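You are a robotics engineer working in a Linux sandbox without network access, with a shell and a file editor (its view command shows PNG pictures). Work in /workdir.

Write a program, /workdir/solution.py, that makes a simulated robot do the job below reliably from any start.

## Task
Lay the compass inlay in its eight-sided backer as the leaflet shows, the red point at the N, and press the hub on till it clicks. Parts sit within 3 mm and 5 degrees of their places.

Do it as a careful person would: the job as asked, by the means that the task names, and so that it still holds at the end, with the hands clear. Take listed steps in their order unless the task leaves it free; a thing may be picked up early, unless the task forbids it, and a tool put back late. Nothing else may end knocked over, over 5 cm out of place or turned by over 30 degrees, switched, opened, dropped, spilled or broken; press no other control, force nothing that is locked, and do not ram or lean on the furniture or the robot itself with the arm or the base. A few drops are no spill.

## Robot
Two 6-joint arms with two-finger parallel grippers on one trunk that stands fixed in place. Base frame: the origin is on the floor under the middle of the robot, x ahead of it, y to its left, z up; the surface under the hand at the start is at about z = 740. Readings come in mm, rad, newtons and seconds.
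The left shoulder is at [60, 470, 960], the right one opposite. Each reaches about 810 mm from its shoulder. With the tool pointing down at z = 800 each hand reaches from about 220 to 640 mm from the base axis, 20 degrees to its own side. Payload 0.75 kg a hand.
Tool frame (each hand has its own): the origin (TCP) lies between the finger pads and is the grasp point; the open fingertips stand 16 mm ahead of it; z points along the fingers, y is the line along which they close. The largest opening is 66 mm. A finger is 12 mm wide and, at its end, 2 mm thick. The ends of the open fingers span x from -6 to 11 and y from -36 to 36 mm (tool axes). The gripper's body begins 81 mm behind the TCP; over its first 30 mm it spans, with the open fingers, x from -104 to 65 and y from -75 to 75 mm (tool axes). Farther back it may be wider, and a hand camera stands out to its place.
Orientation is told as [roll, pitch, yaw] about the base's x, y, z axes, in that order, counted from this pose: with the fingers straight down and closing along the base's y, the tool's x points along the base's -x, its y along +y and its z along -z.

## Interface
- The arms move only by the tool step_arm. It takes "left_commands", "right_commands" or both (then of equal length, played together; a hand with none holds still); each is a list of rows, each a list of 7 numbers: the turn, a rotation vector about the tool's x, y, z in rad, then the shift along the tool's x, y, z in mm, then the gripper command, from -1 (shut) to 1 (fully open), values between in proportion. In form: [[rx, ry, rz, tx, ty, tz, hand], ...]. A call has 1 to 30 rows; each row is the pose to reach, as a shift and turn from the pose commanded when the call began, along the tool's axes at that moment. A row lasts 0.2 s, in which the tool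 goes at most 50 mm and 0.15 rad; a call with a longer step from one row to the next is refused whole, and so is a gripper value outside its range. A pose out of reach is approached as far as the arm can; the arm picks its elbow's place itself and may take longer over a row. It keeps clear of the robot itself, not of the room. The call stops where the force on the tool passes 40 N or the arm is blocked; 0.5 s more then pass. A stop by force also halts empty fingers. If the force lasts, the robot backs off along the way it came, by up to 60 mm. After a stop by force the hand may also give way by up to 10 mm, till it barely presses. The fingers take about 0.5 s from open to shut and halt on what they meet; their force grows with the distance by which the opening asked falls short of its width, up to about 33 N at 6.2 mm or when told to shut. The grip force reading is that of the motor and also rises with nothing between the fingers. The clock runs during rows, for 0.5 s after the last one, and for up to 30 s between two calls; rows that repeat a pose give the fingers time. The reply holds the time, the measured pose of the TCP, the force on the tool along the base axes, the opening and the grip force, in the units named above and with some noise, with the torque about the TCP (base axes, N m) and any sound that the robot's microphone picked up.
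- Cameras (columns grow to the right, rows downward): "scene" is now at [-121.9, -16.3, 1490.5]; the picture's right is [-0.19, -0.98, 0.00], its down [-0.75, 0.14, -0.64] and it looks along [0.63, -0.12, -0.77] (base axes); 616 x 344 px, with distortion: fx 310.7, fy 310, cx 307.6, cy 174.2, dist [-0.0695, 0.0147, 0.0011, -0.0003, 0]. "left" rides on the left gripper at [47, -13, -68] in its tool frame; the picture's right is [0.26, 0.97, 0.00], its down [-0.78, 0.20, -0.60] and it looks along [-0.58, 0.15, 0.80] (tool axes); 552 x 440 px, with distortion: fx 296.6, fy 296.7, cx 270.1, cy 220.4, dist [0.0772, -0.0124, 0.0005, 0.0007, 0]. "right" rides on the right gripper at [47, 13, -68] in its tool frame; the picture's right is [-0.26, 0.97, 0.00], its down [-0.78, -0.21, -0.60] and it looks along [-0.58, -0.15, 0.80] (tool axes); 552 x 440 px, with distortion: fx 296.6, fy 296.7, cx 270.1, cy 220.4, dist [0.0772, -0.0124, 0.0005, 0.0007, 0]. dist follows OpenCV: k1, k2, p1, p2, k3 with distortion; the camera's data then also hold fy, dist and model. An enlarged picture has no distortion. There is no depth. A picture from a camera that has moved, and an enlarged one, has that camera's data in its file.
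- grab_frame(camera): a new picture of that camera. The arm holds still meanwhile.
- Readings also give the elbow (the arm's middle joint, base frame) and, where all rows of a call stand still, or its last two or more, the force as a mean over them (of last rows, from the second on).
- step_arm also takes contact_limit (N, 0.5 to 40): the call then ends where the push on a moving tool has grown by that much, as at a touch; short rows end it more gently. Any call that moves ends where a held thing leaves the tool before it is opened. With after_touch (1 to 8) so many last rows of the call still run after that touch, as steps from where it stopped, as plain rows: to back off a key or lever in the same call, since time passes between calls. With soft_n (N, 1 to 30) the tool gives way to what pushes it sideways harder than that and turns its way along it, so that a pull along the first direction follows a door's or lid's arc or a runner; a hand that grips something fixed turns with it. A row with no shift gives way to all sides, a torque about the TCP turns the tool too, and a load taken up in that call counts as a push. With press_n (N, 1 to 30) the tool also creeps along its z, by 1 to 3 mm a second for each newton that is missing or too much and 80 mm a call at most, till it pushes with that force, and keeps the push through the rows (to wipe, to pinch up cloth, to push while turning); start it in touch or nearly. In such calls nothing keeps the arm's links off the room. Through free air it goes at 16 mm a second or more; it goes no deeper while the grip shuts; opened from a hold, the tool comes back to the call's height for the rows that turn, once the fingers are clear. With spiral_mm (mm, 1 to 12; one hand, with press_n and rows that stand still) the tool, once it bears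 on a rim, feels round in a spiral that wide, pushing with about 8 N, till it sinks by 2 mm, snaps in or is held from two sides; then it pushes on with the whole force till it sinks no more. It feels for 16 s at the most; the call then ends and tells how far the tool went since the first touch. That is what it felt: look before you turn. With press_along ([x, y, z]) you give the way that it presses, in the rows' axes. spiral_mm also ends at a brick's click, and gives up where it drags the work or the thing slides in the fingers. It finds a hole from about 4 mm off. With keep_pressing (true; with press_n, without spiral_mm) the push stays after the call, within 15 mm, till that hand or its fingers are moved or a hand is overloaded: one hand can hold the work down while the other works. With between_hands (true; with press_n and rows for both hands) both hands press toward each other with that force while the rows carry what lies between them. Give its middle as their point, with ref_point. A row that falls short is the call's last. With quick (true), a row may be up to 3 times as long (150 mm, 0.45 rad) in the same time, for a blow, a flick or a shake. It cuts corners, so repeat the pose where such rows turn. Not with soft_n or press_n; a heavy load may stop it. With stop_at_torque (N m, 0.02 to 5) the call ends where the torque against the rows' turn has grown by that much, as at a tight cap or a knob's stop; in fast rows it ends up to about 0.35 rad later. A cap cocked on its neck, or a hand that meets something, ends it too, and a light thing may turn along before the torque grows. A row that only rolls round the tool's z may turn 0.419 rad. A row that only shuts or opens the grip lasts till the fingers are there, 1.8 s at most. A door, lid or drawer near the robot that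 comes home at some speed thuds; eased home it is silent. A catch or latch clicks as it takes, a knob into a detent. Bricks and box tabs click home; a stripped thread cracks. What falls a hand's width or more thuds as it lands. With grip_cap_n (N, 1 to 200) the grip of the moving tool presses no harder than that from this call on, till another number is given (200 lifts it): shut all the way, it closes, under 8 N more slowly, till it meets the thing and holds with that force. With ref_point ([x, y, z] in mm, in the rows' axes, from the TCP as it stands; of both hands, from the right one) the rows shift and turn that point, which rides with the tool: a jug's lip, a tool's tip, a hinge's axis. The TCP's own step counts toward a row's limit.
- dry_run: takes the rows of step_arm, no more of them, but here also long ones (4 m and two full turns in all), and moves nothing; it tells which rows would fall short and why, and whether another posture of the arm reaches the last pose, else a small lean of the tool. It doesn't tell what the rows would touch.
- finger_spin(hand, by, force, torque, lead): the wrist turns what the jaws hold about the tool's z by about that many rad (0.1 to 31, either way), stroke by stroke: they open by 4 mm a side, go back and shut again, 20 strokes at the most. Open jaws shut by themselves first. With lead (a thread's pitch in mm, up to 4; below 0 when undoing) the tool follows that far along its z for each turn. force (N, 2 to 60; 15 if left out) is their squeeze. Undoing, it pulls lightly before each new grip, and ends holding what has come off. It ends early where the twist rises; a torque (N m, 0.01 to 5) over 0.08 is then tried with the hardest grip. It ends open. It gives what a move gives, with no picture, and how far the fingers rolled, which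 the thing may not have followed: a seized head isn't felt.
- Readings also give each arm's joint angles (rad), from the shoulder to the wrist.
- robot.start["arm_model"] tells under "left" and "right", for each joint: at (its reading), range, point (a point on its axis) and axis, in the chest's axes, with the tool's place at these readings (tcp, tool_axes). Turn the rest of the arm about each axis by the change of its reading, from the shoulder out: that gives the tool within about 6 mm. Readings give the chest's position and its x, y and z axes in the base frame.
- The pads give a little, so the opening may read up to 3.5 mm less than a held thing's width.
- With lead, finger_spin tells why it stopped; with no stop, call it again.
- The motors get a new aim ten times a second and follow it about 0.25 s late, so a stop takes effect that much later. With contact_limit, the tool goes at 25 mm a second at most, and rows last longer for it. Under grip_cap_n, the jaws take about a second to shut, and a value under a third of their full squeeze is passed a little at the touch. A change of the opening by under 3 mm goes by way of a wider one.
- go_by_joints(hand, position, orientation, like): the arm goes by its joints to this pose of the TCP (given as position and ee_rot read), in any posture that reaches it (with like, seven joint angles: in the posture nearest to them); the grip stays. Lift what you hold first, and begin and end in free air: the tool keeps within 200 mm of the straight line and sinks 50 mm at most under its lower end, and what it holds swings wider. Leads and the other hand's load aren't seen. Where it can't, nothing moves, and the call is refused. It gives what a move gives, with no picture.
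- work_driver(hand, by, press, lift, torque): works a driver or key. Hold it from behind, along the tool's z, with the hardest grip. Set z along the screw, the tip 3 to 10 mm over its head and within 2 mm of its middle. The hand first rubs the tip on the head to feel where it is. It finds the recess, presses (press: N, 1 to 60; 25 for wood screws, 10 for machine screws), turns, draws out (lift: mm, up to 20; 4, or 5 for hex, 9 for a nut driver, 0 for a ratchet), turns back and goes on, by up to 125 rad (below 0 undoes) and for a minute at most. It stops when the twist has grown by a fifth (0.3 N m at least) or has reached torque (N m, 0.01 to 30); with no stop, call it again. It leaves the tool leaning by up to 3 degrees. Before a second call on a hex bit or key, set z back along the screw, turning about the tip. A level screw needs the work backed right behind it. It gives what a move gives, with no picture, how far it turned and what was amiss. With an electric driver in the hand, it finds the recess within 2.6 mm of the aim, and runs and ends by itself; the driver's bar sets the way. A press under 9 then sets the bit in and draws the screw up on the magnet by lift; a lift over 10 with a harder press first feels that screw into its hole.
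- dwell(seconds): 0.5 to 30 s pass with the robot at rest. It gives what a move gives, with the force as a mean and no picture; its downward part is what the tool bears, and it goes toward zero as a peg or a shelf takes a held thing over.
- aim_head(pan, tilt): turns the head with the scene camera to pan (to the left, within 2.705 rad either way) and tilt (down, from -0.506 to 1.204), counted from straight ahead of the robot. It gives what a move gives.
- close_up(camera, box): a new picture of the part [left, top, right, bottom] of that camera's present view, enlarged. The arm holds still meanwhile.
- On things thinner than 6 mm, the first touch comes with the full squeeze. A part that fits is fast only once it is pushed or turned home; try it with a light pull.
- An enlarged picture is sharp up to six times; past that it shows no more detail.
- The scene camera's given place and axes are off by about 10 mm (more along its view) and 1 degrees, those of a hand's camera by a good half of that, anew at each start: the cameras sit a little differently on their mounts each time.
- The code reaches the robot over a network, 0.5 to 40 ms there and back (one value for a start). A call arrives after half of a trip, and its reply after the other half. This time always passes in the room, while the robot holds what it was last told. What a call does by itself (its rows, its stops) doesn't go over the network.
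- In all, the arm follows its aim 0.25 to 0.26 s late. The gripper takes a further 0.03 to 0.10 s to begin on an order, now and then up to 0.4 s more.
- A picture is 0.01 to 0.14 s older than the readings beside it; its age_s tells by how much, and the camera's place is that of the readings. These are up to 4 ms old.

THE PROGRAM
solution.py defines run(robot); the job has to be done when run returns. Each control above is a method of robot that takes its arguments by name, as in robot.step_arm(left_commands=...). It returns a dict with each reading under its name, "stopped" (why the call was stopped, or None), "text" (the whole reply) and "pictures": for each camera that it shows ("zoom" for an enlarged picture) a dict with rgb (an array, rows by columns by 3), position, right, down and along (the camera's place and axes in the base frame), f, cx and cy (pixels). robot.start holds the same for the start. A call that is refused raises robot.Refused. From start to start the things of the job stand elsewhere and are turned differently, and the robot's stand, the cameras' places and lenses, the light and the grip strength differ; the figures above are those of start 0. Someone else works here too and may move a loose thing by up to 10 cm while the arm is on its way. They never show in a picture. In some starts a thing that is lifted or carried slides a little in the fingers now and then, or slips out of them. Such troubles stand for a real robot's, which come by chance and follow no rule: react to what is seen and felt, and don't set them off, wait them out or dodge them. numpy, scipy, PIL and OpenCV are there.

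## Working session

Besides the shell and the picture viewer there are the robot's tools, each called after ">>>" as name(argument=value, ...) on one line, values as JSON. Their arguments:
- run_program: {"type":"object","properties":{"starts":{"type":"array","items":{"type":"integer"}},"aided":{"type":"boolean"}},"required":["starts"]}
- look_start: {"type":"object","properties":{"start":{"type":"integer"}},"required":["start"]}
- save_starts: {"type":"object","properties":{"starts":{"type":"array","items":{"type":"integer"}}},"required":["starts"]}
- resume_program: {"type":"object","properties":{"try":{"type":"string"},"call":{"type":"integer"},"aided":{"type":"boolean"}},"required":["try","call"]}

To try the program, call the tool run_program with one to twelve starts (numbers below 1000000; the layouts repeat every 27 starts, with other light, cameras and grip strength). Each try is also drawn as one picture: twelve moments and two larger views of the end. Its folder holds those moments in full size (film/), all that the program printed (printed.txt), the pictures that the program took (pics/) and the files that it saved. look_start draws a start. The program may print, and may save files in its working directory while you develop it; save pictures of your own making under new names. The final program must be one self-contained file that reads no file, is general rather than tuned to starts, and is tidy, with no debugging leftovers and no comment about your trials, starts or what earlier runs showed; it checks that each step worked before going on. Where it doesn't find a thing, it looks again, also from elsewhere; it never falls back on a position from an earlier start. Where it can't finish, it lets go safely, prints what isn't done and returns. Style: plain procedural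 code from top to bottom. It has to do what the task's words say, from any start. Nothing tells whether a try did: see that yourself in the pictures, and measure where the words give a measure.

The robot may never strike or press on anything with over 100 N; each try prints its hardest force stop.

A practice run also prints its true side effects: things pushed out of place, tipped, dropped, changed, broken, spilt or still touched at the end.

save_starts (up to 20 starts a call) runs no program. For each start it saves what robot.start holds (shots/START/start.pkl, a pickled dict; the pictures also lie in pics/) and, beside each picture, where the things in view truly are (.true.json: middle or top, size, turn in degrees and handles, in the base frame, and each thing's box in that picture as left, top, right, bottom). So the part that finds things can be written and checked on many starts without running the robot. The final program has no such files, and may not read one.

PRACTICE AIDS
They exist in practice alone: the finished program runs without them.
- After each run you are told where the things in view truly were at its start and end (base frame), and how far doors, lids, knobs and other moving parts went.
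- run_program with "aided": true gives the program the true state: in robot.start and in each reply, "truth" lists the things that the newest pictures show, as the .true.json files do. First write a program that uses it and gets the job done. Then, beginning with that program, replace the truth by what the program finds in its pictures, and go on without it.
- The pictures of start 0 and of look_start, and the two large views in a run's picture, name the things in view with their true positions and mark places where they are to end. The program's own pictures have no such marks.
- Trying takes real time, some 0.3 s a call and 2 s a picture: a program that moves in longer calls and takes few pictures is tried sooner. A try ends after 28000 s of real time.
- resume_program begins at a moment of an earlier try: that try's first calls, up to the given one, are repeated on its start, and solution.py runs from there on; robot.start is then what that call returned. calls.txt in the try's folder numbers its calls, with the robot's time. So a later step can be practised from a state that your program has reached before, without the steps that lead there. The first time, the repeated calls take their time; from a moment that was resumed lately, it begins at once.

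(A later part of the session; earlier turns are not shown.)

View /workdir/runs/051_start24/film.png

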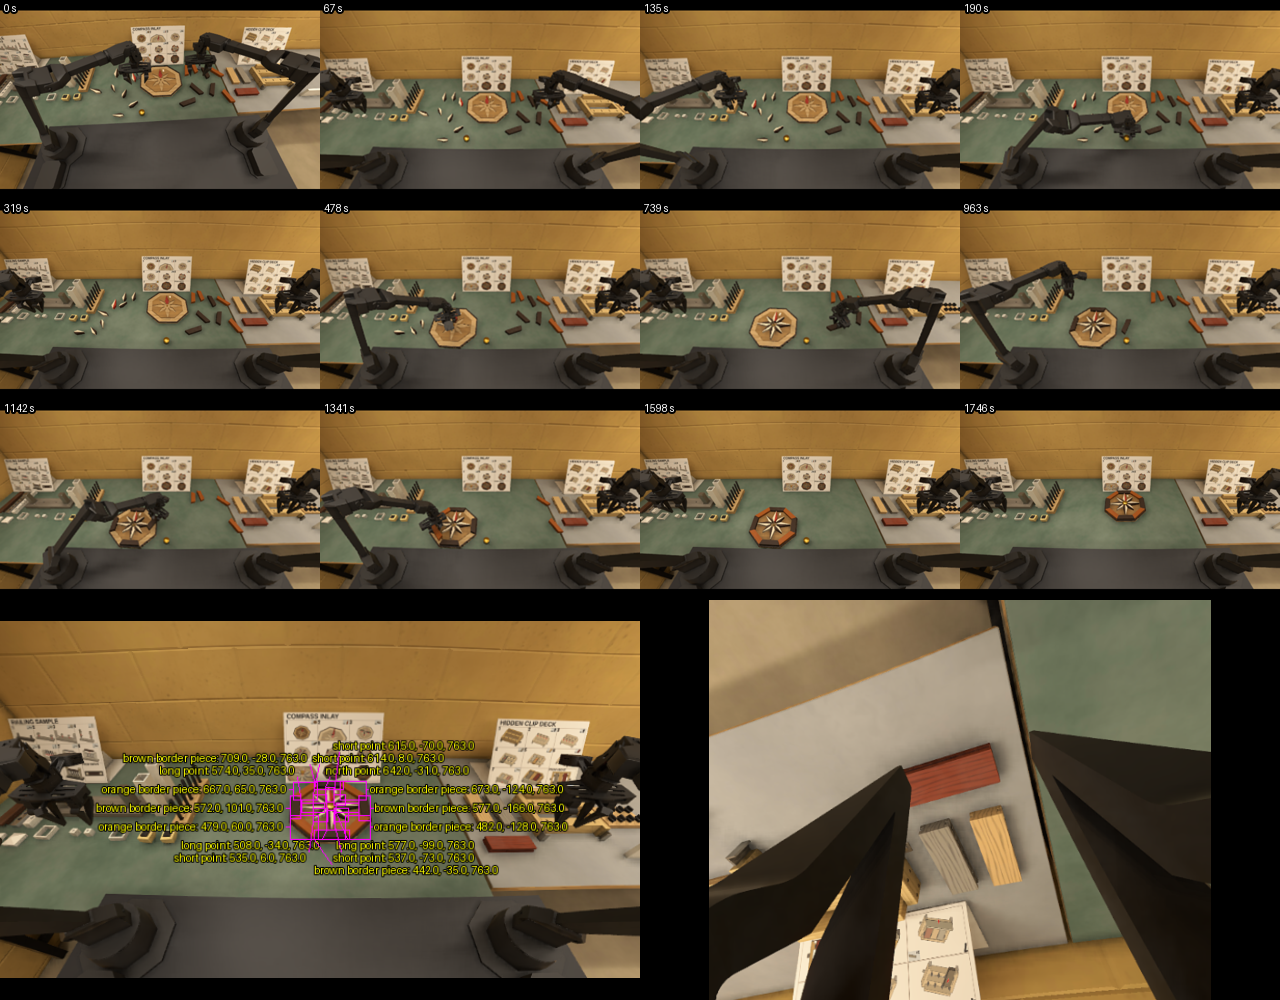

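View /workdir/runs/051_start20/film.png

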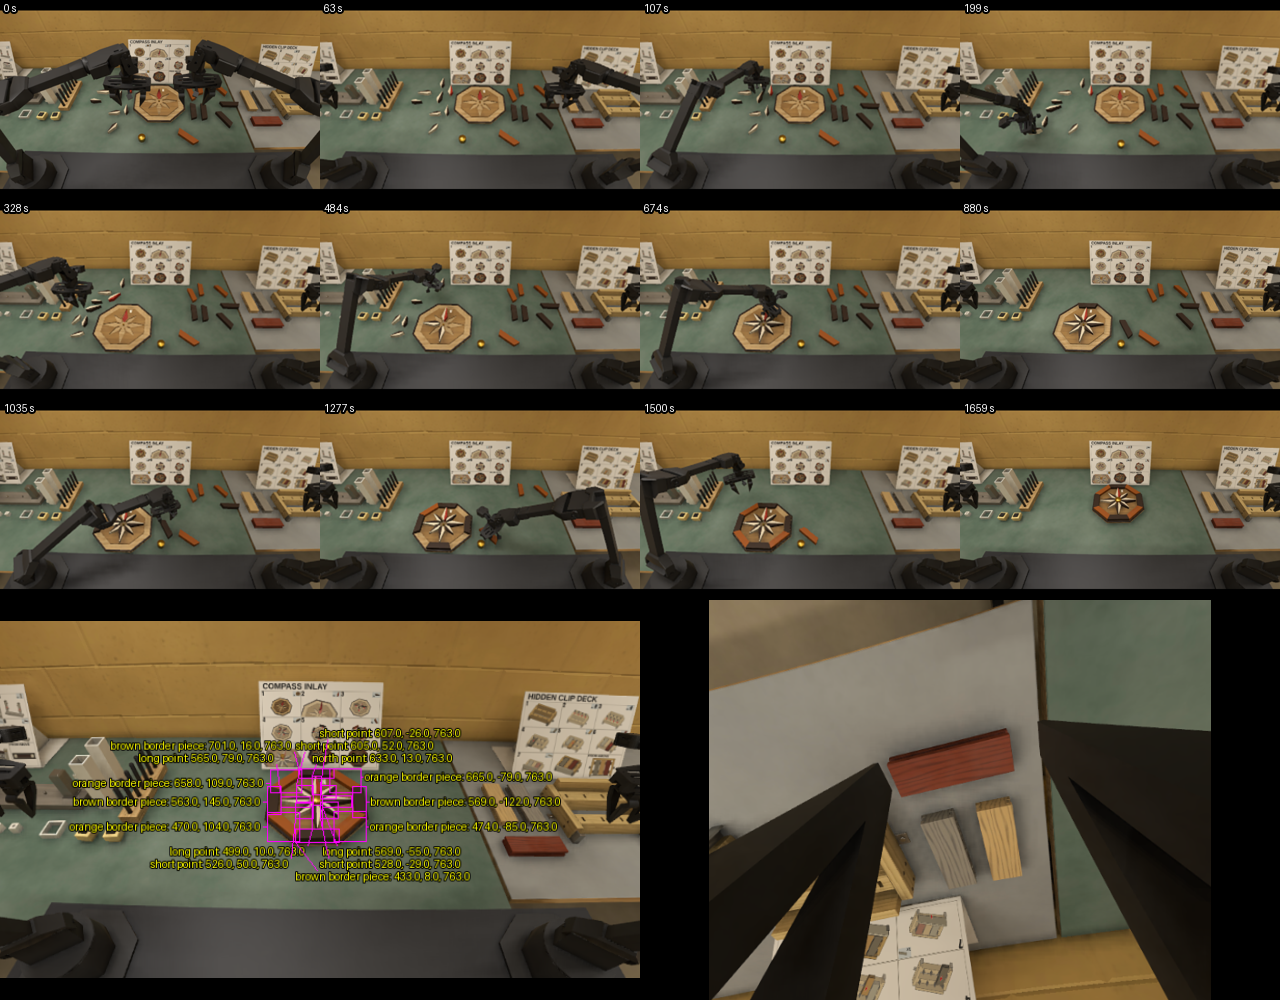

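```bash
cd /workdir && for d in runs/051_*; do cmp $d/solution.py solution.py && echo "== $d same"; cat $d/printed.txt | cut -c1-220; done; ls runs/051_start24/film
```

```text
== runs/051_start121 same
Trouble: stopped in row 7 (left hand): the held thing left the tool
The inlay is laid and the hub has clicked on; the backer stands 27 mm from where it stood.
== runs/051_start122 same
The inlay is laid and the hub has clicked on; the backer stands 12 mm from where it stood.
== runs/051_start123 same
The inlay is laid and the hub has clicked on; the backer stands 9 mm from where it stood.
== runs/051_start20 same
Trouble: stopped in row 17 (left hand): the held thing left the tool
Trouble: something lies on the spot
Trouble: stopped in row 13 (right hand): the held thing left the tool
The inlay is laid and the hub has clicked on; the backer stands 12 mm from where it stood.
== runs/051_start21 same
The inlay is laid and the hub has clicked on; the backer stands 7 mm from where it stood.
== runs/051_start22 same
The inlay is laid and the hub has clicked on; the backer stands 12 mm from where it stood.
== runs/051_start23 same
Trouble: the short piece isn't where it was
The inlay is laid and the hub has clicked on; the backer stands 4 mm from where it stood.
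== runs/051_start24 same
Trouble: the brown piece isn't where it was
Trouble: stopped in row 7 (right hand): the held thing left the tool
Trouble: stopped in row 3 (left hand): the force on the tool passed its limit at 40 N (the readings are from after the stop)
The inlay is laid and the hub has clicked on; the backer stands 22 mm from where it stood.
== runs/051_start25 same
Trouble: stopped in row 1 (left hand): the held thing left the tool
Trouble: stopped in row 7 (left hand): the held thing left the tool
Trouble: stopped in row 30 (left hand): the held thing left the tool
The inlay is laid and the hub has clicked on; the backer stands 7 mm from where it stood.
== runs/051_start26 same
Trouble: stopped in row 13 (left hand): the held thing left the tool
Trouble: the orange piece isn't where it was
The inlay is laid and the hub has clicked on; the backer stands 7 mm from where it stood.
00_0s.png
01_67s.png
02_135s.png
03_190s.png
04_319s.png
05_478s.png
06_739s.png
07_963s.png
08_1142s.png
09_1341s.png
10_1598s.png
11_1746s.png
```

```bash
cd /workdir && ls runs/051_start24/pics | tail -12; grep -n -i "force on the tool" runs/051_start24/calls.txt | cut -c1-300; head -5 runs/051_start24/calls.txt | cut -c1-300; wc -l runs/051_start24/calls.txt; for d in runs/051_*; do echo $d $(grep -ci click $d/calls.txt) $(grep -ci thud $d/calls.txt) $(ls $d/pics | grep png | tail -1); done
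```

```text
732_zoom.json
732_zoom.png
733_zoom.json
733_zoom.png
734_zoom.json
734_zoom.png
735_zoom.json
735_zoom.png
736_zoom.json
736_zoom.png
737_zoom.json
737_zoom.png
1 1.2 s aim_head
2 3.6 s go_by_joints
3 5.6 s go_by_joints
4 5.7 s grab_frame
5 5.7 s close_up
682 runs/051_start24/calls.txt
runs/051_start121 0 0 698_zoom.png
runs/051_start122 0 0 661_zoom.png
runs/051_start123 0 0 624_zoom.png
runs/051_start20 0 0 727_zoom.png
runs/051_start21 0 0 656_zoom.png
runs/051_start22 0 0 681_zoom.png
runs/051_start23 0 0 702_zoom.png
runs/051_start24 0 0 737_zoom.png
runs/051_start25 0 0 823_zoom.png
runs/051_start26 0 0 720_zoom.png
```

```bash
cd /workdir && sed -n 420,900p solution.py
```

```text
        return itertools.accumulate([np.eye(4)] + [motion_of(group, group["moved"]) if belongs[k, index] else np.eye(4)
                                                   for k, group in enumerate(groups)], np.matmul)

    bases = [inv(list(motions(index))[-1]) @ thing["pose"] for index, thing in enumerate(things)]
    for reach in reaches:
        samples, _ = edge_samples(view, things, chosen)
        if len(samples["at"]) < 8:
            break
        offsets, real = find_edges(view, samples, reach)
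        owner, normal = samples["owner"], samples["normal"]
        goal = (samples["at"] * normal).sum(1) + offsets
        for softness in (0.6, 0.35, 0.25, 0.25):
            poses = np.array([thing["pose"] for thing in things])[owner]
            points = np.einsum("nij,nj->ni", poses[:, :3, :3], samples["local"]) + poses[:, :3, 3]
            seen = carry(inv(view["camera"]), points)
            miss = (pixels(view["lens"], seen) * normal).sum(1) - goal
            across = normal * view["lens"].diagonal()[:2] / seen[:, 2:]
            slope = np.c_[across, -(across * seen[:, :2]).sum(1) / seen[:, 2]] @ view["camera"][:3, :3].T
            jacobian = np.hstack([np.c_[np.cross(points - group["frame"][:3, 3] - group["frame"][:3, :3] @ group["moved"][3:], slope)
                                        @ group["frame"][:3, :3], slope @ group["frame"][:3, :3]] * belongs[k, owner][:, None]
                                  for k, group in enumerate(groups)])
            trust = real / (1 + (miss / (softness * reach + 0.3)) ** 2) ** 2
            weights = jacobian.T @ (jacobian * trust[:, None]) + prior
            moved = np.concatenate([group["moved"] for group in groups])
            moved -= np.linalg.solve(weights, jacobian.T @ (trust * miss) + prior @ moved)
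            for group, numbers in zip(groups, moved.reshape(-1, 6)):
                group["moved"] = numbers
            for index in np.flatnonzero(belongs.any(0)):
                things[index]["pose"] = list(motions(index))[-1] @ bases[index]
    return inv(weights)


# ---------------------------------------------------------------- the arms
def link_frames(side, joints, errors=np.zeros((7, 6))):
    """The frame of each link, last the tool's. errors: how each link truly sits on the one before."""
    roll, pitch = np.array([0, 0, -SIDES[side]]), np.array([0, 1, 0])
    links = ((0, 0, 0), UPPER_ARM, (0, 0, 0), (0, 0, FOREARM), (0, 0, 0), (0, 0, HAND))
    frames = [shifted(*SHOULDER * (1, SIDES[side], 1)) @ untwist(errors[0])]
    for axis, angle, link, error in zip((roll, pitch, pitch, roll, pitch, roll), joints, links, errors[1:]):
        frames.append(frames[-1] @ pose(axis * angle) @ shifted(*link) @ untwist(error))
    return frames


def tool_at(side, joints):
    """The tool's pose as the robot reads it at these joint angles."""
    return link_frames(side, joints)[-1]


def joints_for(side, tool):
    """The joint angles for such a pose, with the elbow up; the arm is straight where the pose is too far."""
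    sign, upper = SIDES[side], norm(UPPER_ARM)
    wrist = tool[:3, 3] - HAND * tool[:3, 2] - SHOULDER * (1, sign, 1)
    bearing, out, distance = np.arctan2(wrist[1], wrist[0]), np.hypot(*wrist[:2]), norm(wrist)
    rise = np.arctan2(out, wrist[2]) - np.arccos(min(1, (upper ** 2 + distance ** 2 - FOREARM ** 2) / (2 * upper * distance)))
    fall = np.arctan2(out - upper * np.sin(rise), wrist[2] - upper * np.cos(rise))
    lift = rise - np.arctan2(UPPER_ARM[0], UPPER_ARM[2])
    rest = (pose((0, 0, bearing)) @ pose((0, fall, 0)))[:3, :3].T @ tool[:3, :3]
    return np.array([-sign * bearing, lift, fall - lift, -sign * np.arctan2(rest[1, 2], rest[0, 2]),
                     np.arccos(np.clip(rest[2, 2], -1, 1)), -sign * np.arctan2(rest[2, 1], -rest[2, 0])])


def margin_of(joints):
    """How far the joints are inside their ranges."""
    return min((joints - JOINT_RANGE[:, 0]).min(), (JOINT_RANGE[:, 1] - joints).min())


def read_tool(reply, side):
    return pose(Rotation.from_euler("xyz", reply[side + "_ee_rot"]).as_rotvec(), reply[side + "_position"]) @ DOWN


def take_readings(arm, reply):
    arm["joints"] = joints_for(arm["side"], read_tool(reply, arm["side"]))
    arm["width"], arm["heard"] = reply[arm["side"] + "_width"], arm["heard"] + reply["text"].lower()


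def tool_of(arm, joints=None):
    """Where the tool truly is in the map, now or at these joint angles."""
    return arm["offset"] @ link_frames(arm["side"], arm["joints"] if joints is None else joints, arm["errors"])[-1]


def joints_to(arm, target):
    """The joint angles at which the tool truly has this pose."""
    joints = joints_for(arm["side"], target)
    for _ in range(4):
        joints = joints_for(arm["side"], tool_at(arm["side"], joints) @ inv(tool_of(arm, joints)) @ target)
    return joints


def reaches(arm, *targets, margin=0.0):
    return all(margin_of(joints_to(arm, target)) > margin for target in targets)


def error_slopes(arm, joints):
    """The modelled tool's pose, and how each of the links' errors turns and shifts it."""
    frames, blocks = link_frames(arm["side"], joints, arm["errors"]), []
    for frame in frames:
        axes = frame[:3, :3]
        blocks.append(np.block([[axes, np.zeros((3, 3))], [np.cross(axes.T, frames[-1][:3, 3] - frame[:3, 3]).T, axes]]))
    return frames[-1], np.hstack(blocks)


def learn_errors(arm):
    """Fit the links' errors to all that the hand camera has told of the tool's pose."""
    prior = 1 / LINK_ERRORS.ravel() ** 2
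    for _ in range(2):
        weights, pull = np.diag(prior), -prior * arm["errors"].ravel()
        for joints, expected, information, evidence in arm["sightings"]:
            tool, slopes = error_slopes(arm, joints)
            apart = np.r_[twist(tool @ inv(expected))[:3], (tool - expected)[:3, 3]]
            weights, pull = weights + slopes.T @ information @ slopes, pull + slopes.T @ (evidence - information @ apart)
        arm["covariance"] = inv(weights)
        arm["errors"] = arm["errors"] + (arm["covariance"] @ pull).reshape(7, 6)


def sag_and_friction(joints):
    """By how much each joint sinks from its command, and by how much it trails it."""
    upper, fore, hand = np.sin(np.cumsum(joints[[1, 2, 4]]) + (np.arctan2(UPPER_ARM[0], UPPER_ARM[2]), 0, 0))
    lever = (norm(UPPER_ARM) * upper + FOREARM * fore) / 500
    return np.array([0, 25.4 * lever - 5.2, 9 * fore, 0, 10 * hand - 0.7, 0]) / 1000, np.array([2, 6.2 + 8.5 * lever, 7, 3, 3.3, 3.5]) / 1000


def send(arm, aims, **options):
    """Command these joint angles, one row each."""
    for first in range(0, len(aims), 30):
        part, back = aims[first:first + 30], inv(tool_at(arm["side"], arm["aim"]))
        rows = [[*twist(back @ tool_at(arm["side"], aim)), min(arm["opening"] / 33 - 1, 1)] for aim in part]
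        reply = arm["robot"].step_arm(**{arm["side"] + "_commands": np.array(rows).tolist()}, **options)
        take_readings(arm, reply)
        arm["aim"] = part[-1]
        if reply["stopped"]:
            arm["aim"] = arm["joints"]
            raise RuntimeError(reply["stopped"])


def follow(arm, path, **options):
    """Take the arm through these joint angles, leading each joint by its sag and its friction."""
    aims, behind, slack = [arm["aim"]], arm["joints"], 0.002
    for joints in path:
        behind = np.clip(behind, joints - slack, joints + slack)
        sag, friction = sag_and_friction(joints)
        aim = joints - sag + friction * (joints - behind) / slack
        step = twist(inv(tool_at(arm["side"], aims[-1])) @ tool_at(arm["side"], aim))
        aims += list(np.linspace(aims[-1], aim, 2 + int(max(norm(step[:3]) / 0.135, norm(step[3:]) / 45)))[1:])
    send(arm, aims[1:], **options)


def straight_path(arm, targets, pace):
    """The joint angles along straight lines through these poses, about so far apart."""
    path, start = [], tool_of(arm)
    for target in targets:
        step = twist(inv(start) @ target)
        rows = 1 + int(max(norm(step[:3]) * 250, norm(step[3:])) / pace)
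        path += [joints_to(arm, start @ untwist(step * (row + 1) / rows)) for row in range(rows)]
        start = target
    return path


def glide(arm, *targets, pace=8.0):
    path = straight_path(arm, targets, pace)
    if min(map(margin_of, path)) < -0.09:
        raise RuntimeError(f"a move is out of the {arm['side']} arm's reach")
    follow(arm, path)


def lowest_point(arm, tool):
    """The height of the lowest part of the hand and of what it holds."""
    points = hand_points(arm["width"])
    if arm["held"]:
        points = np.vstack([points, carry(arm["grip"], shape_of(arm["held"])["starts"])])
    return carry(tool, points)[:, 2].min()


def lifted(arm, tool, height):
    """This pose, raised till the hand and what it holds are at least so high over the table."""
    return shifted(0, 0, max(0, TABLE + height - lowest_point(arm, tool))) @ tool


def lift_clear(arm, height=CLEAR):
    """Lift the hand and its load to this height over the table, as straight as the joints allow."""
    if lowest_point(arm, tool_of(arm)) < TABLE + height - 6:
        follow(arm, straight_path(arm, [lifted(arm, tool_of(arm), height)], 8))


def swing(arm, start, goal):
    """The tool's poses on a way by the joints, with its height changing evenly."""
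    ends = tool_of(arm, start), tool_of(arm, goal)
    rows = 3 + int(max(norm((goal - start) * (17, 14, 12, 8, 8, 8)), norm((ends[1] - ends[0])[:3, 3]) / 30) * 1.25)
    shares, heights = np.linspace(0, 1, rows + 1)[1:], [lowest_point(arm, end) for end in ends]
    shares = 0.6 * shares + 0.4 * shares ** 2 * (3 - 2 * shares)
    tools = [tool_of(arm, start + (goal - start) * share) for share in shares]
    return [shifted(0, 0, np.interp(share, (0, 1), heights) - lowest_point(arm, tool)) @ tool for share, tool in zip(shares, tools)]


def clear_route(arm, over):
    """A way to this pose that keeps off tall things: the direct one, else the best by a point further in or higher up."""
    start, goal, routes = arm["joints"], joints_to(arm, over), []
    enough = min(20, *(hand_room(arm["world"], end) - 2 for end in (tool_of(arm), over)))
    detours = [[]]
    for (x, y, z), spin in itertools.product(((380, 340, 0), (300, 420, 0), (480, 280, 0), (420, 360, 200)), (start[5], goal[5])):
        point = lifted(arm, level(x, y * SIDES[arm["side"]], TABLE, 0) @ DOWN, CLEAR + 10 + z)
        detours.append([np.r_[joints_to(arm, point)[:5], spin]])
    for detour in detours:
        stops = [start, *detour, goal]
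        route = [tool for leg in zip(stops, stops[1:]) for tool in swing(arm, *leg)]
        routes.append((sum(max(0, enough - hand_room(arm["world"], tool)) for tool in route), route))
        if routes[-1][0] == 0:
            break
    return min(routes, key=lambda pair: pair[0])[1]


def travel(arm, target):
    """Rise clear of everything on the table, swing over and sink to the target."""
    lift_clear(arm)
    arm["offset"] = np.eye(4)
    over = lifted(arm, target, CLEAR)
    sinking = np.linspace(over, target, 2 + int((over - target)[2, 3] / 10))[1:]
    follow(arm, [joints_to(arm, tool) for tool in [*clear_route(arm, over), *sinking]])


def set_fingers(arm, opening, force=FIRM):
    arm["opening"] = opening
    send(arm, [arm["aim"]] * (3 if force == FIRM else 8), grip_cap_n=force)


def go_to(arm, tool):
    """Command a pose as the robot reads it, whatever was commanded before."""
    arm["aim"], angles = joints_for(arm["side"], tool), Rotation.from_matrix((tool @ DOWN)[:3, :3]).as_euler("xyz")
    take_readings(arm, arm["robot"].go_by_joints(hand=arm["side"], position=tool[:3, 3].tolist(), orientation=angles.tolist(),
                                                 like=np.insert(arm["aim"], 2, 0).tolist()))


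def park(arm):
    """Take the hand out of the head camera's view."""
    if lowest_point(arm, tool_of(arm)) < TABLE + 200:
        travel(arm, level(330, 330 * SIDES[arm["side"]], TABLE + 260, 0) @ DOWN)
    go_to(arm, shifted(*PARKED * (1, SIDES[arm["side"]], 1)) @ DOWN)
    arm["parked"] = True


# ---------------------------------------------------------------- the survey of the table
AREA = ((150.0, 860.0), (-660.0, 660.0))     # x and y that the head camera looks over


def overhead(position, scale):
    """An empty view from this place straight down onto the area, with scale mm to a pixel."""
    (near, far), (right, left) = AREA
    focal, size = (position[2] - TABLE) / scale, (int((far - near) / scale), int((left - right) / scale))
    lens = np.array([[focal, 0, (left - position[1]) / scale], [0, focal, (far - position[0]) / scale], [0, 0, 1]])
    return {"image": np.zeros(size + (3,), np.float32), "lens": lens, "blind": np.ones(size, bool),
            "camera": level(*position, np.pi / 2) @ DOWN}


def mosaic(views, scale):
    """Views from one place, put together as one that looks straight down."""
    whole = overhead(views[0]["camera"][:3, 3], scale)
    for view in views:
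        mapping = whole["lens"] @ whole["camera"][:3, :3].T @ view["camera"][:3, :3] @ inv(view["lens"])
        inner = np.pad(np.uint8(~view["blind"][2:-2, 2:-2]), 2)
        covered = cv2.warpPerspective(inner, mapping, whole["blind"].shape[::-1], flags=cv2.INTER_NEAREST) > 0
        whole["image"][covered] = cv2.warpPerspective(view["image"], mapping, covered.shape[::-1], flags=cv2.INTER_CUBIC)[covered]
        whole["blind"] &= ~covered
    return whole


def cropped(view, middle, radius):
    """The part of a view about a point."""
    low = np.clip(np.round(project(view, middle) - radius), 0, np.array(view["blind"].shape[::-1]) - 2 * radius).astype(int)
    part = np.s_[low[1]:low[1] + 2 * radius, low[0]:low[0] + 2 * radius]
    return dict(view, image=view["image"][part], blind=view["blind"][part], lens=view["lens"] - np.outer([*low, 0], [0, 0, 1]))


def ground(view, at, z):
    """The point at this height that shows at a pixel."""
    ray = view["camera"][:3, :3] @ inv(view["lens"]) @ (*at, 1)
    return view["camera"][:3, 3] + ray * (z - view["camera"][2, 3]) / ray[2]


def greenish(image):
    """Where a picture with evened colours shows the table, in light or in shade."""
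    red, green, blue = cv2.split(cv2.GaussianBlur(image, (0, 0), 1))
    return (green - np.maximum(red, blue) > 0.06 * green) & (green > 50) & (green < 200)


def even_colours(view):
    """Take the light and the camera's cast out of an overhead view, by the table's colour."""
    image, size = view["image"], (len(view["blind"]) // 5,) * 2
    some = image[~view["blind"]][::7]
    greenness = some[:, 1] / (some[:, 0] + 1)
    image *= GREEN / np.median(some[greenness >= np.median(greenness)], axis=0)
    for _ in range(2):
        table = cv2.erode(np.float32(greenish(image)), np.ones((5, 5)))[..., None]
        colour, share = (cv2.blur(cv2.blur(source, size), size) for source in (image * table, table))
        image *= GREEN * (share[..., None] + 0.01) / (colour + 0.01 * GREEN)
    return view


def contrast(image):
    """Colours as they stand out from the table's, with shade counting for little."""
    root = np.sqrt(np.maximum(image, 0)) - np.sqrt(GREEN)
    return np.float32(root - 0.6 * root.mean(-1, keepdims=True))


def oddness(view, things):
    """For each pixel, by how much it differs from what these things would show."""
    labels, colours, _ = paint(view, things)
    return ((contrast(view["image"]) - cv2.GaussianBlur(contrast(colours)[labels], (0, 0), 0.8)) ** 2).sum(2) * ~view["blind"]


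def best_match(view, odd, parts, middle, roam, turns):
    """Shift and turn things about a point, to where they explain most of what is odd in the view: (gain, motion)."""
    radius = 92 if parts[0]["kind"] == "backer" else 42
    window, patch = cropped(view, middle, radius + roam), cropped(view, middle, radius)
    seen = contrast(window["image"]) * ~window["blind"][..., None]
    seen = np.dstack([2 * seen, cropped(dict(view, image=odd), middle, radius + roam)["image"] - (seen ** 2).sum(2)])
    best = (-np.inf, np.eye(4))
    for angle in np.linspace(0, 2 * np.pi, turns, endpoint=False):
        motion = level(*middle, angle) @ shifted(*-middle)
        labels, colours, _ = paint(patch, [dict(part, pose=motion @ part["pose"]) for part in parts])
        model = cv2.GaussianBlur(np.dstack([contrast(colours)[labels], np.float32(labels > 0)]), (0, 0), 0.8)
        gains = cv2.matchTemplate(seen, model, cv2.TM_CCORR) - (model[..., :3] ** 2).sum()
        if gains.max() > best[0]:
            corner = np.array(np.unravel_index(gains.argmax(), gains.shape)[::-1])
            best = (gains.max(), shifted(*(ground(window, project(patch, middle) + corner, middle[2]) - middle)) @ motion)
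    return best


def settle(view, things, members, spread):
    """Fit things that move as one to a view."""
    group = new_group(members, shifted(*corners_of(members[0]).mean(0)), spread)
    search(view, things, group, 400)
    refine(view, things, [group], (4, 3, 2))


def hand_to_camera(view, group):
    """Put a group back, and move the camera so that it sees the same."""
    back = inv(motion_of(group, group["moved"]))
    view["camera"] = back @ view["camera"]
    move_things(group["members"], back)


def level_by(view, backer):
    """Correct an overhead view's tilt and height roughly, so that the backer shows flat on the table and at its true size."""
    group, eye = new_group([backer], backer["pose"], (0.02, 0.02, 0.02, 4, 4, 20)), view["camera"][:3, 3]
    search(view, [backer], group)
    refine(view, [backer], [group], (8, 6, 4, 3, 2, 2))
    motion = level(0, 0, TABLE, yaw_of(backer["pose"])) @ inv(backer["pose"])
    motion = shifted(*(eye - carry(motion, eye))[:2], 0) @ motion
    view["camera"], backer["pose"] = motion @ view["camera"], motion @ backer["pose"]


def true_up(view, things):
    """Correct the same finely, by the known sizes of all things that lie flat."""
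    whole = new_group(things, shifted(500, 0, TABLE), (0.02, 0.02, 0, 0, 0, 15))
    refine(view, things, [whole] + [new_group([thing], shifted(*thing["pose"][:3, 3]), (0, 0, 0.05, 30, 30, 0)) for thing in things], (3, 2, 2))
    hand_to_camera(view, whole)


def find_backer(view, rough, assembly):
    """Move the backer, with what sits in it, to where it is in the view."""
    warm = np.uint8(~greenish(rough["image"]) & (rough["image"][..., 0] > 1.25 * rough["image"][..., 2]))
    outlines = cv2.findContours(cv2.morphologyEx(warm, cv2.MORPH_CLOSE, np.ones((7, 7))), cv2.RETR_EXTERNAL, cv2.CHAIN_APPROX_SIMPLE)[0]
    depth = cv2.distanceTransform(np.pad(cv2.drawContours(warm, outlines, -1, 1, -1), 1), cv2.DIST_L2, 5)[1:-1, 1:-1]
    middle = ground(rough, np.unravel_index(depth.argmax(), depth.shape)[::-1], TABLE + PLATE)
    move_things(assembly, shifted(*(middle - assembly[0]["pose"][:3, 3])[:2], 0))
    move_things(assembly, best_match(rough, oddness(rough, []), assembly, middle, 25, 72)[1])
    settle(view, assembly, assembly, (0, 0, 0.04, 5, 5, 0))


def cells(points):
    """The rows and columns of points in the maps of the table, which have a cell for each mm."""
    index = np.clip(np.round(np.asarray(points)[:, :2] - [AREA[0][0], AREA[1][0]]), 0, np.ptp(AREA, axis=1) - 1).astype(int)
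    return index[:, 0], index[:, 1]


def empty_map():
    return np.zeros(np.ptp(AREA, axis=1).astype(int), np.float32)


def cover(grid, points, value):
    """Fill what lies between these points in a map."""
    return cv2.fillConvexPoly(grid, cv2.convexHull(np.int32(np.c_[cells(points)][:, ::-1])), float(value))


def height_map(things, margin=0.5):
    """How high these things stand over the table, each grown by a margin."""
    heights = empty_map()
    for corners in sorted((corners_of(thing) for thing in things), key=lambda points: points[:, 2].max()):
        cover(heights, np.vstack([corners + step for step in raised(polygon(margin), 0)]), corners[:, 2].max() - TABLE)
    return heights


def runs_into(heights, points):
    """Whether some of these points lie well inside of what is on the table."""
    return np.mean(points[:, 2] - TABLE < heights[cells(points)] - 4) > 0.01


def come_to_rest(view, heights, piece):
    """Slide a piece along the view's line of sight, to where it lies on what is under it."""
    points = carry(piece["pose"], edge_points(piece["kind"]))
    ray = view["camera"][:3, 3] - points.mean(0)
    for rise in TABLE - points[:, 2].min() + np.arange(0, 45):
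        moved = points + rise * ray / ray[2]
        if not runs_into(heights, moved):
            break
    piece["pose"] = shifted(*(rise * ray / ray[2])) @ piece["pose"]
    if tilt_of(base_of(piece)) < 0.09 and moved[:, 2].min() < TABLE + 0.5:
        piece["pose"] = flattened(piece)


def identify(view, rough, things, at, kinds, tumbled):
    """The piece of one of these kinds that shows about a pixel of the rough view, or None. Unless tumbled, it lies upright."""
    heights = cv2.erode(height_map(things), np.ones((5, 5)))
    support = heights[cells([ground(rough, at, TABLE + PLATE + HEIGHT)])][0] * tumbled
    middle, odd, guesses = ground(rough, at, TABLE + support + HEIGHT / 2), oddness(rough, things), []
    for kind in kinds:
        for stance in stances(kind)[:4 - (kind in BORDERS) if tumbled else 1]:
            start = new_thing(kind, shifted(*middle[:2], TABLE + support) @ stance)
            gain, motion = best_match(rough, odd, [start], middle, 24, 1 if kind == "hub" and stance[2, 2] > 0.9 else 36)
            guesses.append((gain, new_thing(kind, motion @ start["pose"])))
    guesses = sorted(guesses, key=lambda guess: -guess[0])[:6]
    pieces = [piece for gain, piece in guesses if gain > max(300, 0.6 * guesses[0][0])]
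    pieces += [new_thing(piece["kind"], piece["pose"] @ level(0, 0, 0, np.pi)) for piece in pieces if piece["kind"] in BORDERS and stance_of(piece) == 0]
    near, fits = cropped(view, middle, 130), []
    for piece in pieces:
        settle(near, things + [piece], [piece], (0, 0, 0.06, 3, 3, 0))
        for tipped in range(1 + tumbled):
            if tipped:
                piece = dict(piece)
                settle(near, things + [piece], [piece], (0.2, 0.2, 0.1, 4, 4, 0))
            if tumbled:
                come_to_rest(view, heights, piece)
            share, count = agreement(near, things + [piece], [piece])
            if share > (0.7 if tumbled else 0.8) and count > 25 and not runs_into(heights, carry(piece["pose"], edge_points(piece["kind"]))):
                fits.append((oddness(near, things + [piece]).sum() + 1500 * (1 - share) + 200 * tipped, piece))
    best = min(fits, key=lambda fit: fit[0], default=(np.inf, None))
    return best[1] if best[0] < oddness(near, things).sum() and (not tumbled or stands_alone(rough, things, best[1])) else None


def stands_alone(view, things, piece):
    """Whether a piece accounts for the spot where it shows, and isn't just a part of something else."""
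    inside, around = shown(view, [piece], 0), shown(view, [piece], 9) & ~shown(view, [piece], 3) & ~view["blind"]
    return (oddness(view, things + [piece])[inside].sum() < 0.35 * oddness(view, things)[inside].sum()
            and (greenish(view["image"]) | shown(view, things, 1))[around].sum() > 0.5 * around.sum())


def shown(view, things, margin):
    """Where in a view the things show, and so many pixels around them."""
    return cv2.dilate(np.uint8(paint(view, things)[0] > 0), np.ones((2 * margin + 1,) * 2)) > 0


def missing_from(things):
    kinds = [kind for kind, _, _ in PLACES]
    for thing in things[1:]:
        kinds.remove(thing["kind"])
    return kinds


def find_pieces(view, rough, things, tumbled):
    """Add to things those of the missing pieces that account for what else stands out in the view."""
    table = cv2.morphologyEx(np.uint8(greenish(rough["image"])), cv2.MORPH_OPEN, np.ones((3, 3)))
    surface = cv2.morphologyEx(table, cv2.MORPH_OPEN, np.ones((15, 15))) | shown(rough, things[:1], 0)
    untried = cv2.fillConvexPoly(np.zeros_like(table), cv2.convexHull(cv2.findNonZero(surface)), 1) & ~rough["blind"]
    alone = cv2.blur(np.float32(table | shown(rough, things, 3)), (41, 41))
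    for _ in range(12 if tumbled else 60):
        odd = cv2.blur(oddness(rough, things), (3, 3)) if tumbled else 1
        depth = cv2.distanceTransform(np.uint8(untried & np.where(shown(rough, things, 2), odd > 2, 1 - table)), cv2.DIST_L2, 3)
        promise = np.minimum(depth, 8) * (depth > 3.2) * alone ** 2 * np.minimum(odd, 10)
        wanted = missing_from(things)
        if promise.max() < 0.5 or not wanted:
            break
        at = np.unravel_index(promise.argmax(), depth.shape)[::-1]
        piece = identify(view, rough, things, at, sorted(set(wanted) | (set() if tumbled else twins(wanted))), tumbled)
        cv2.circle(untried, tuple(map(int, at)), 12, 0, -1)
        if piece is not None and piece["kind"] in wanted:
            things.append(piece)


def twins(kinds):
    """The kinds that differ from these by their colour alone."""
    return {other for kind in kinds if kind in PIECES for other in PIECES if PIECES[other][0] == PIECES[kind][0]}
```

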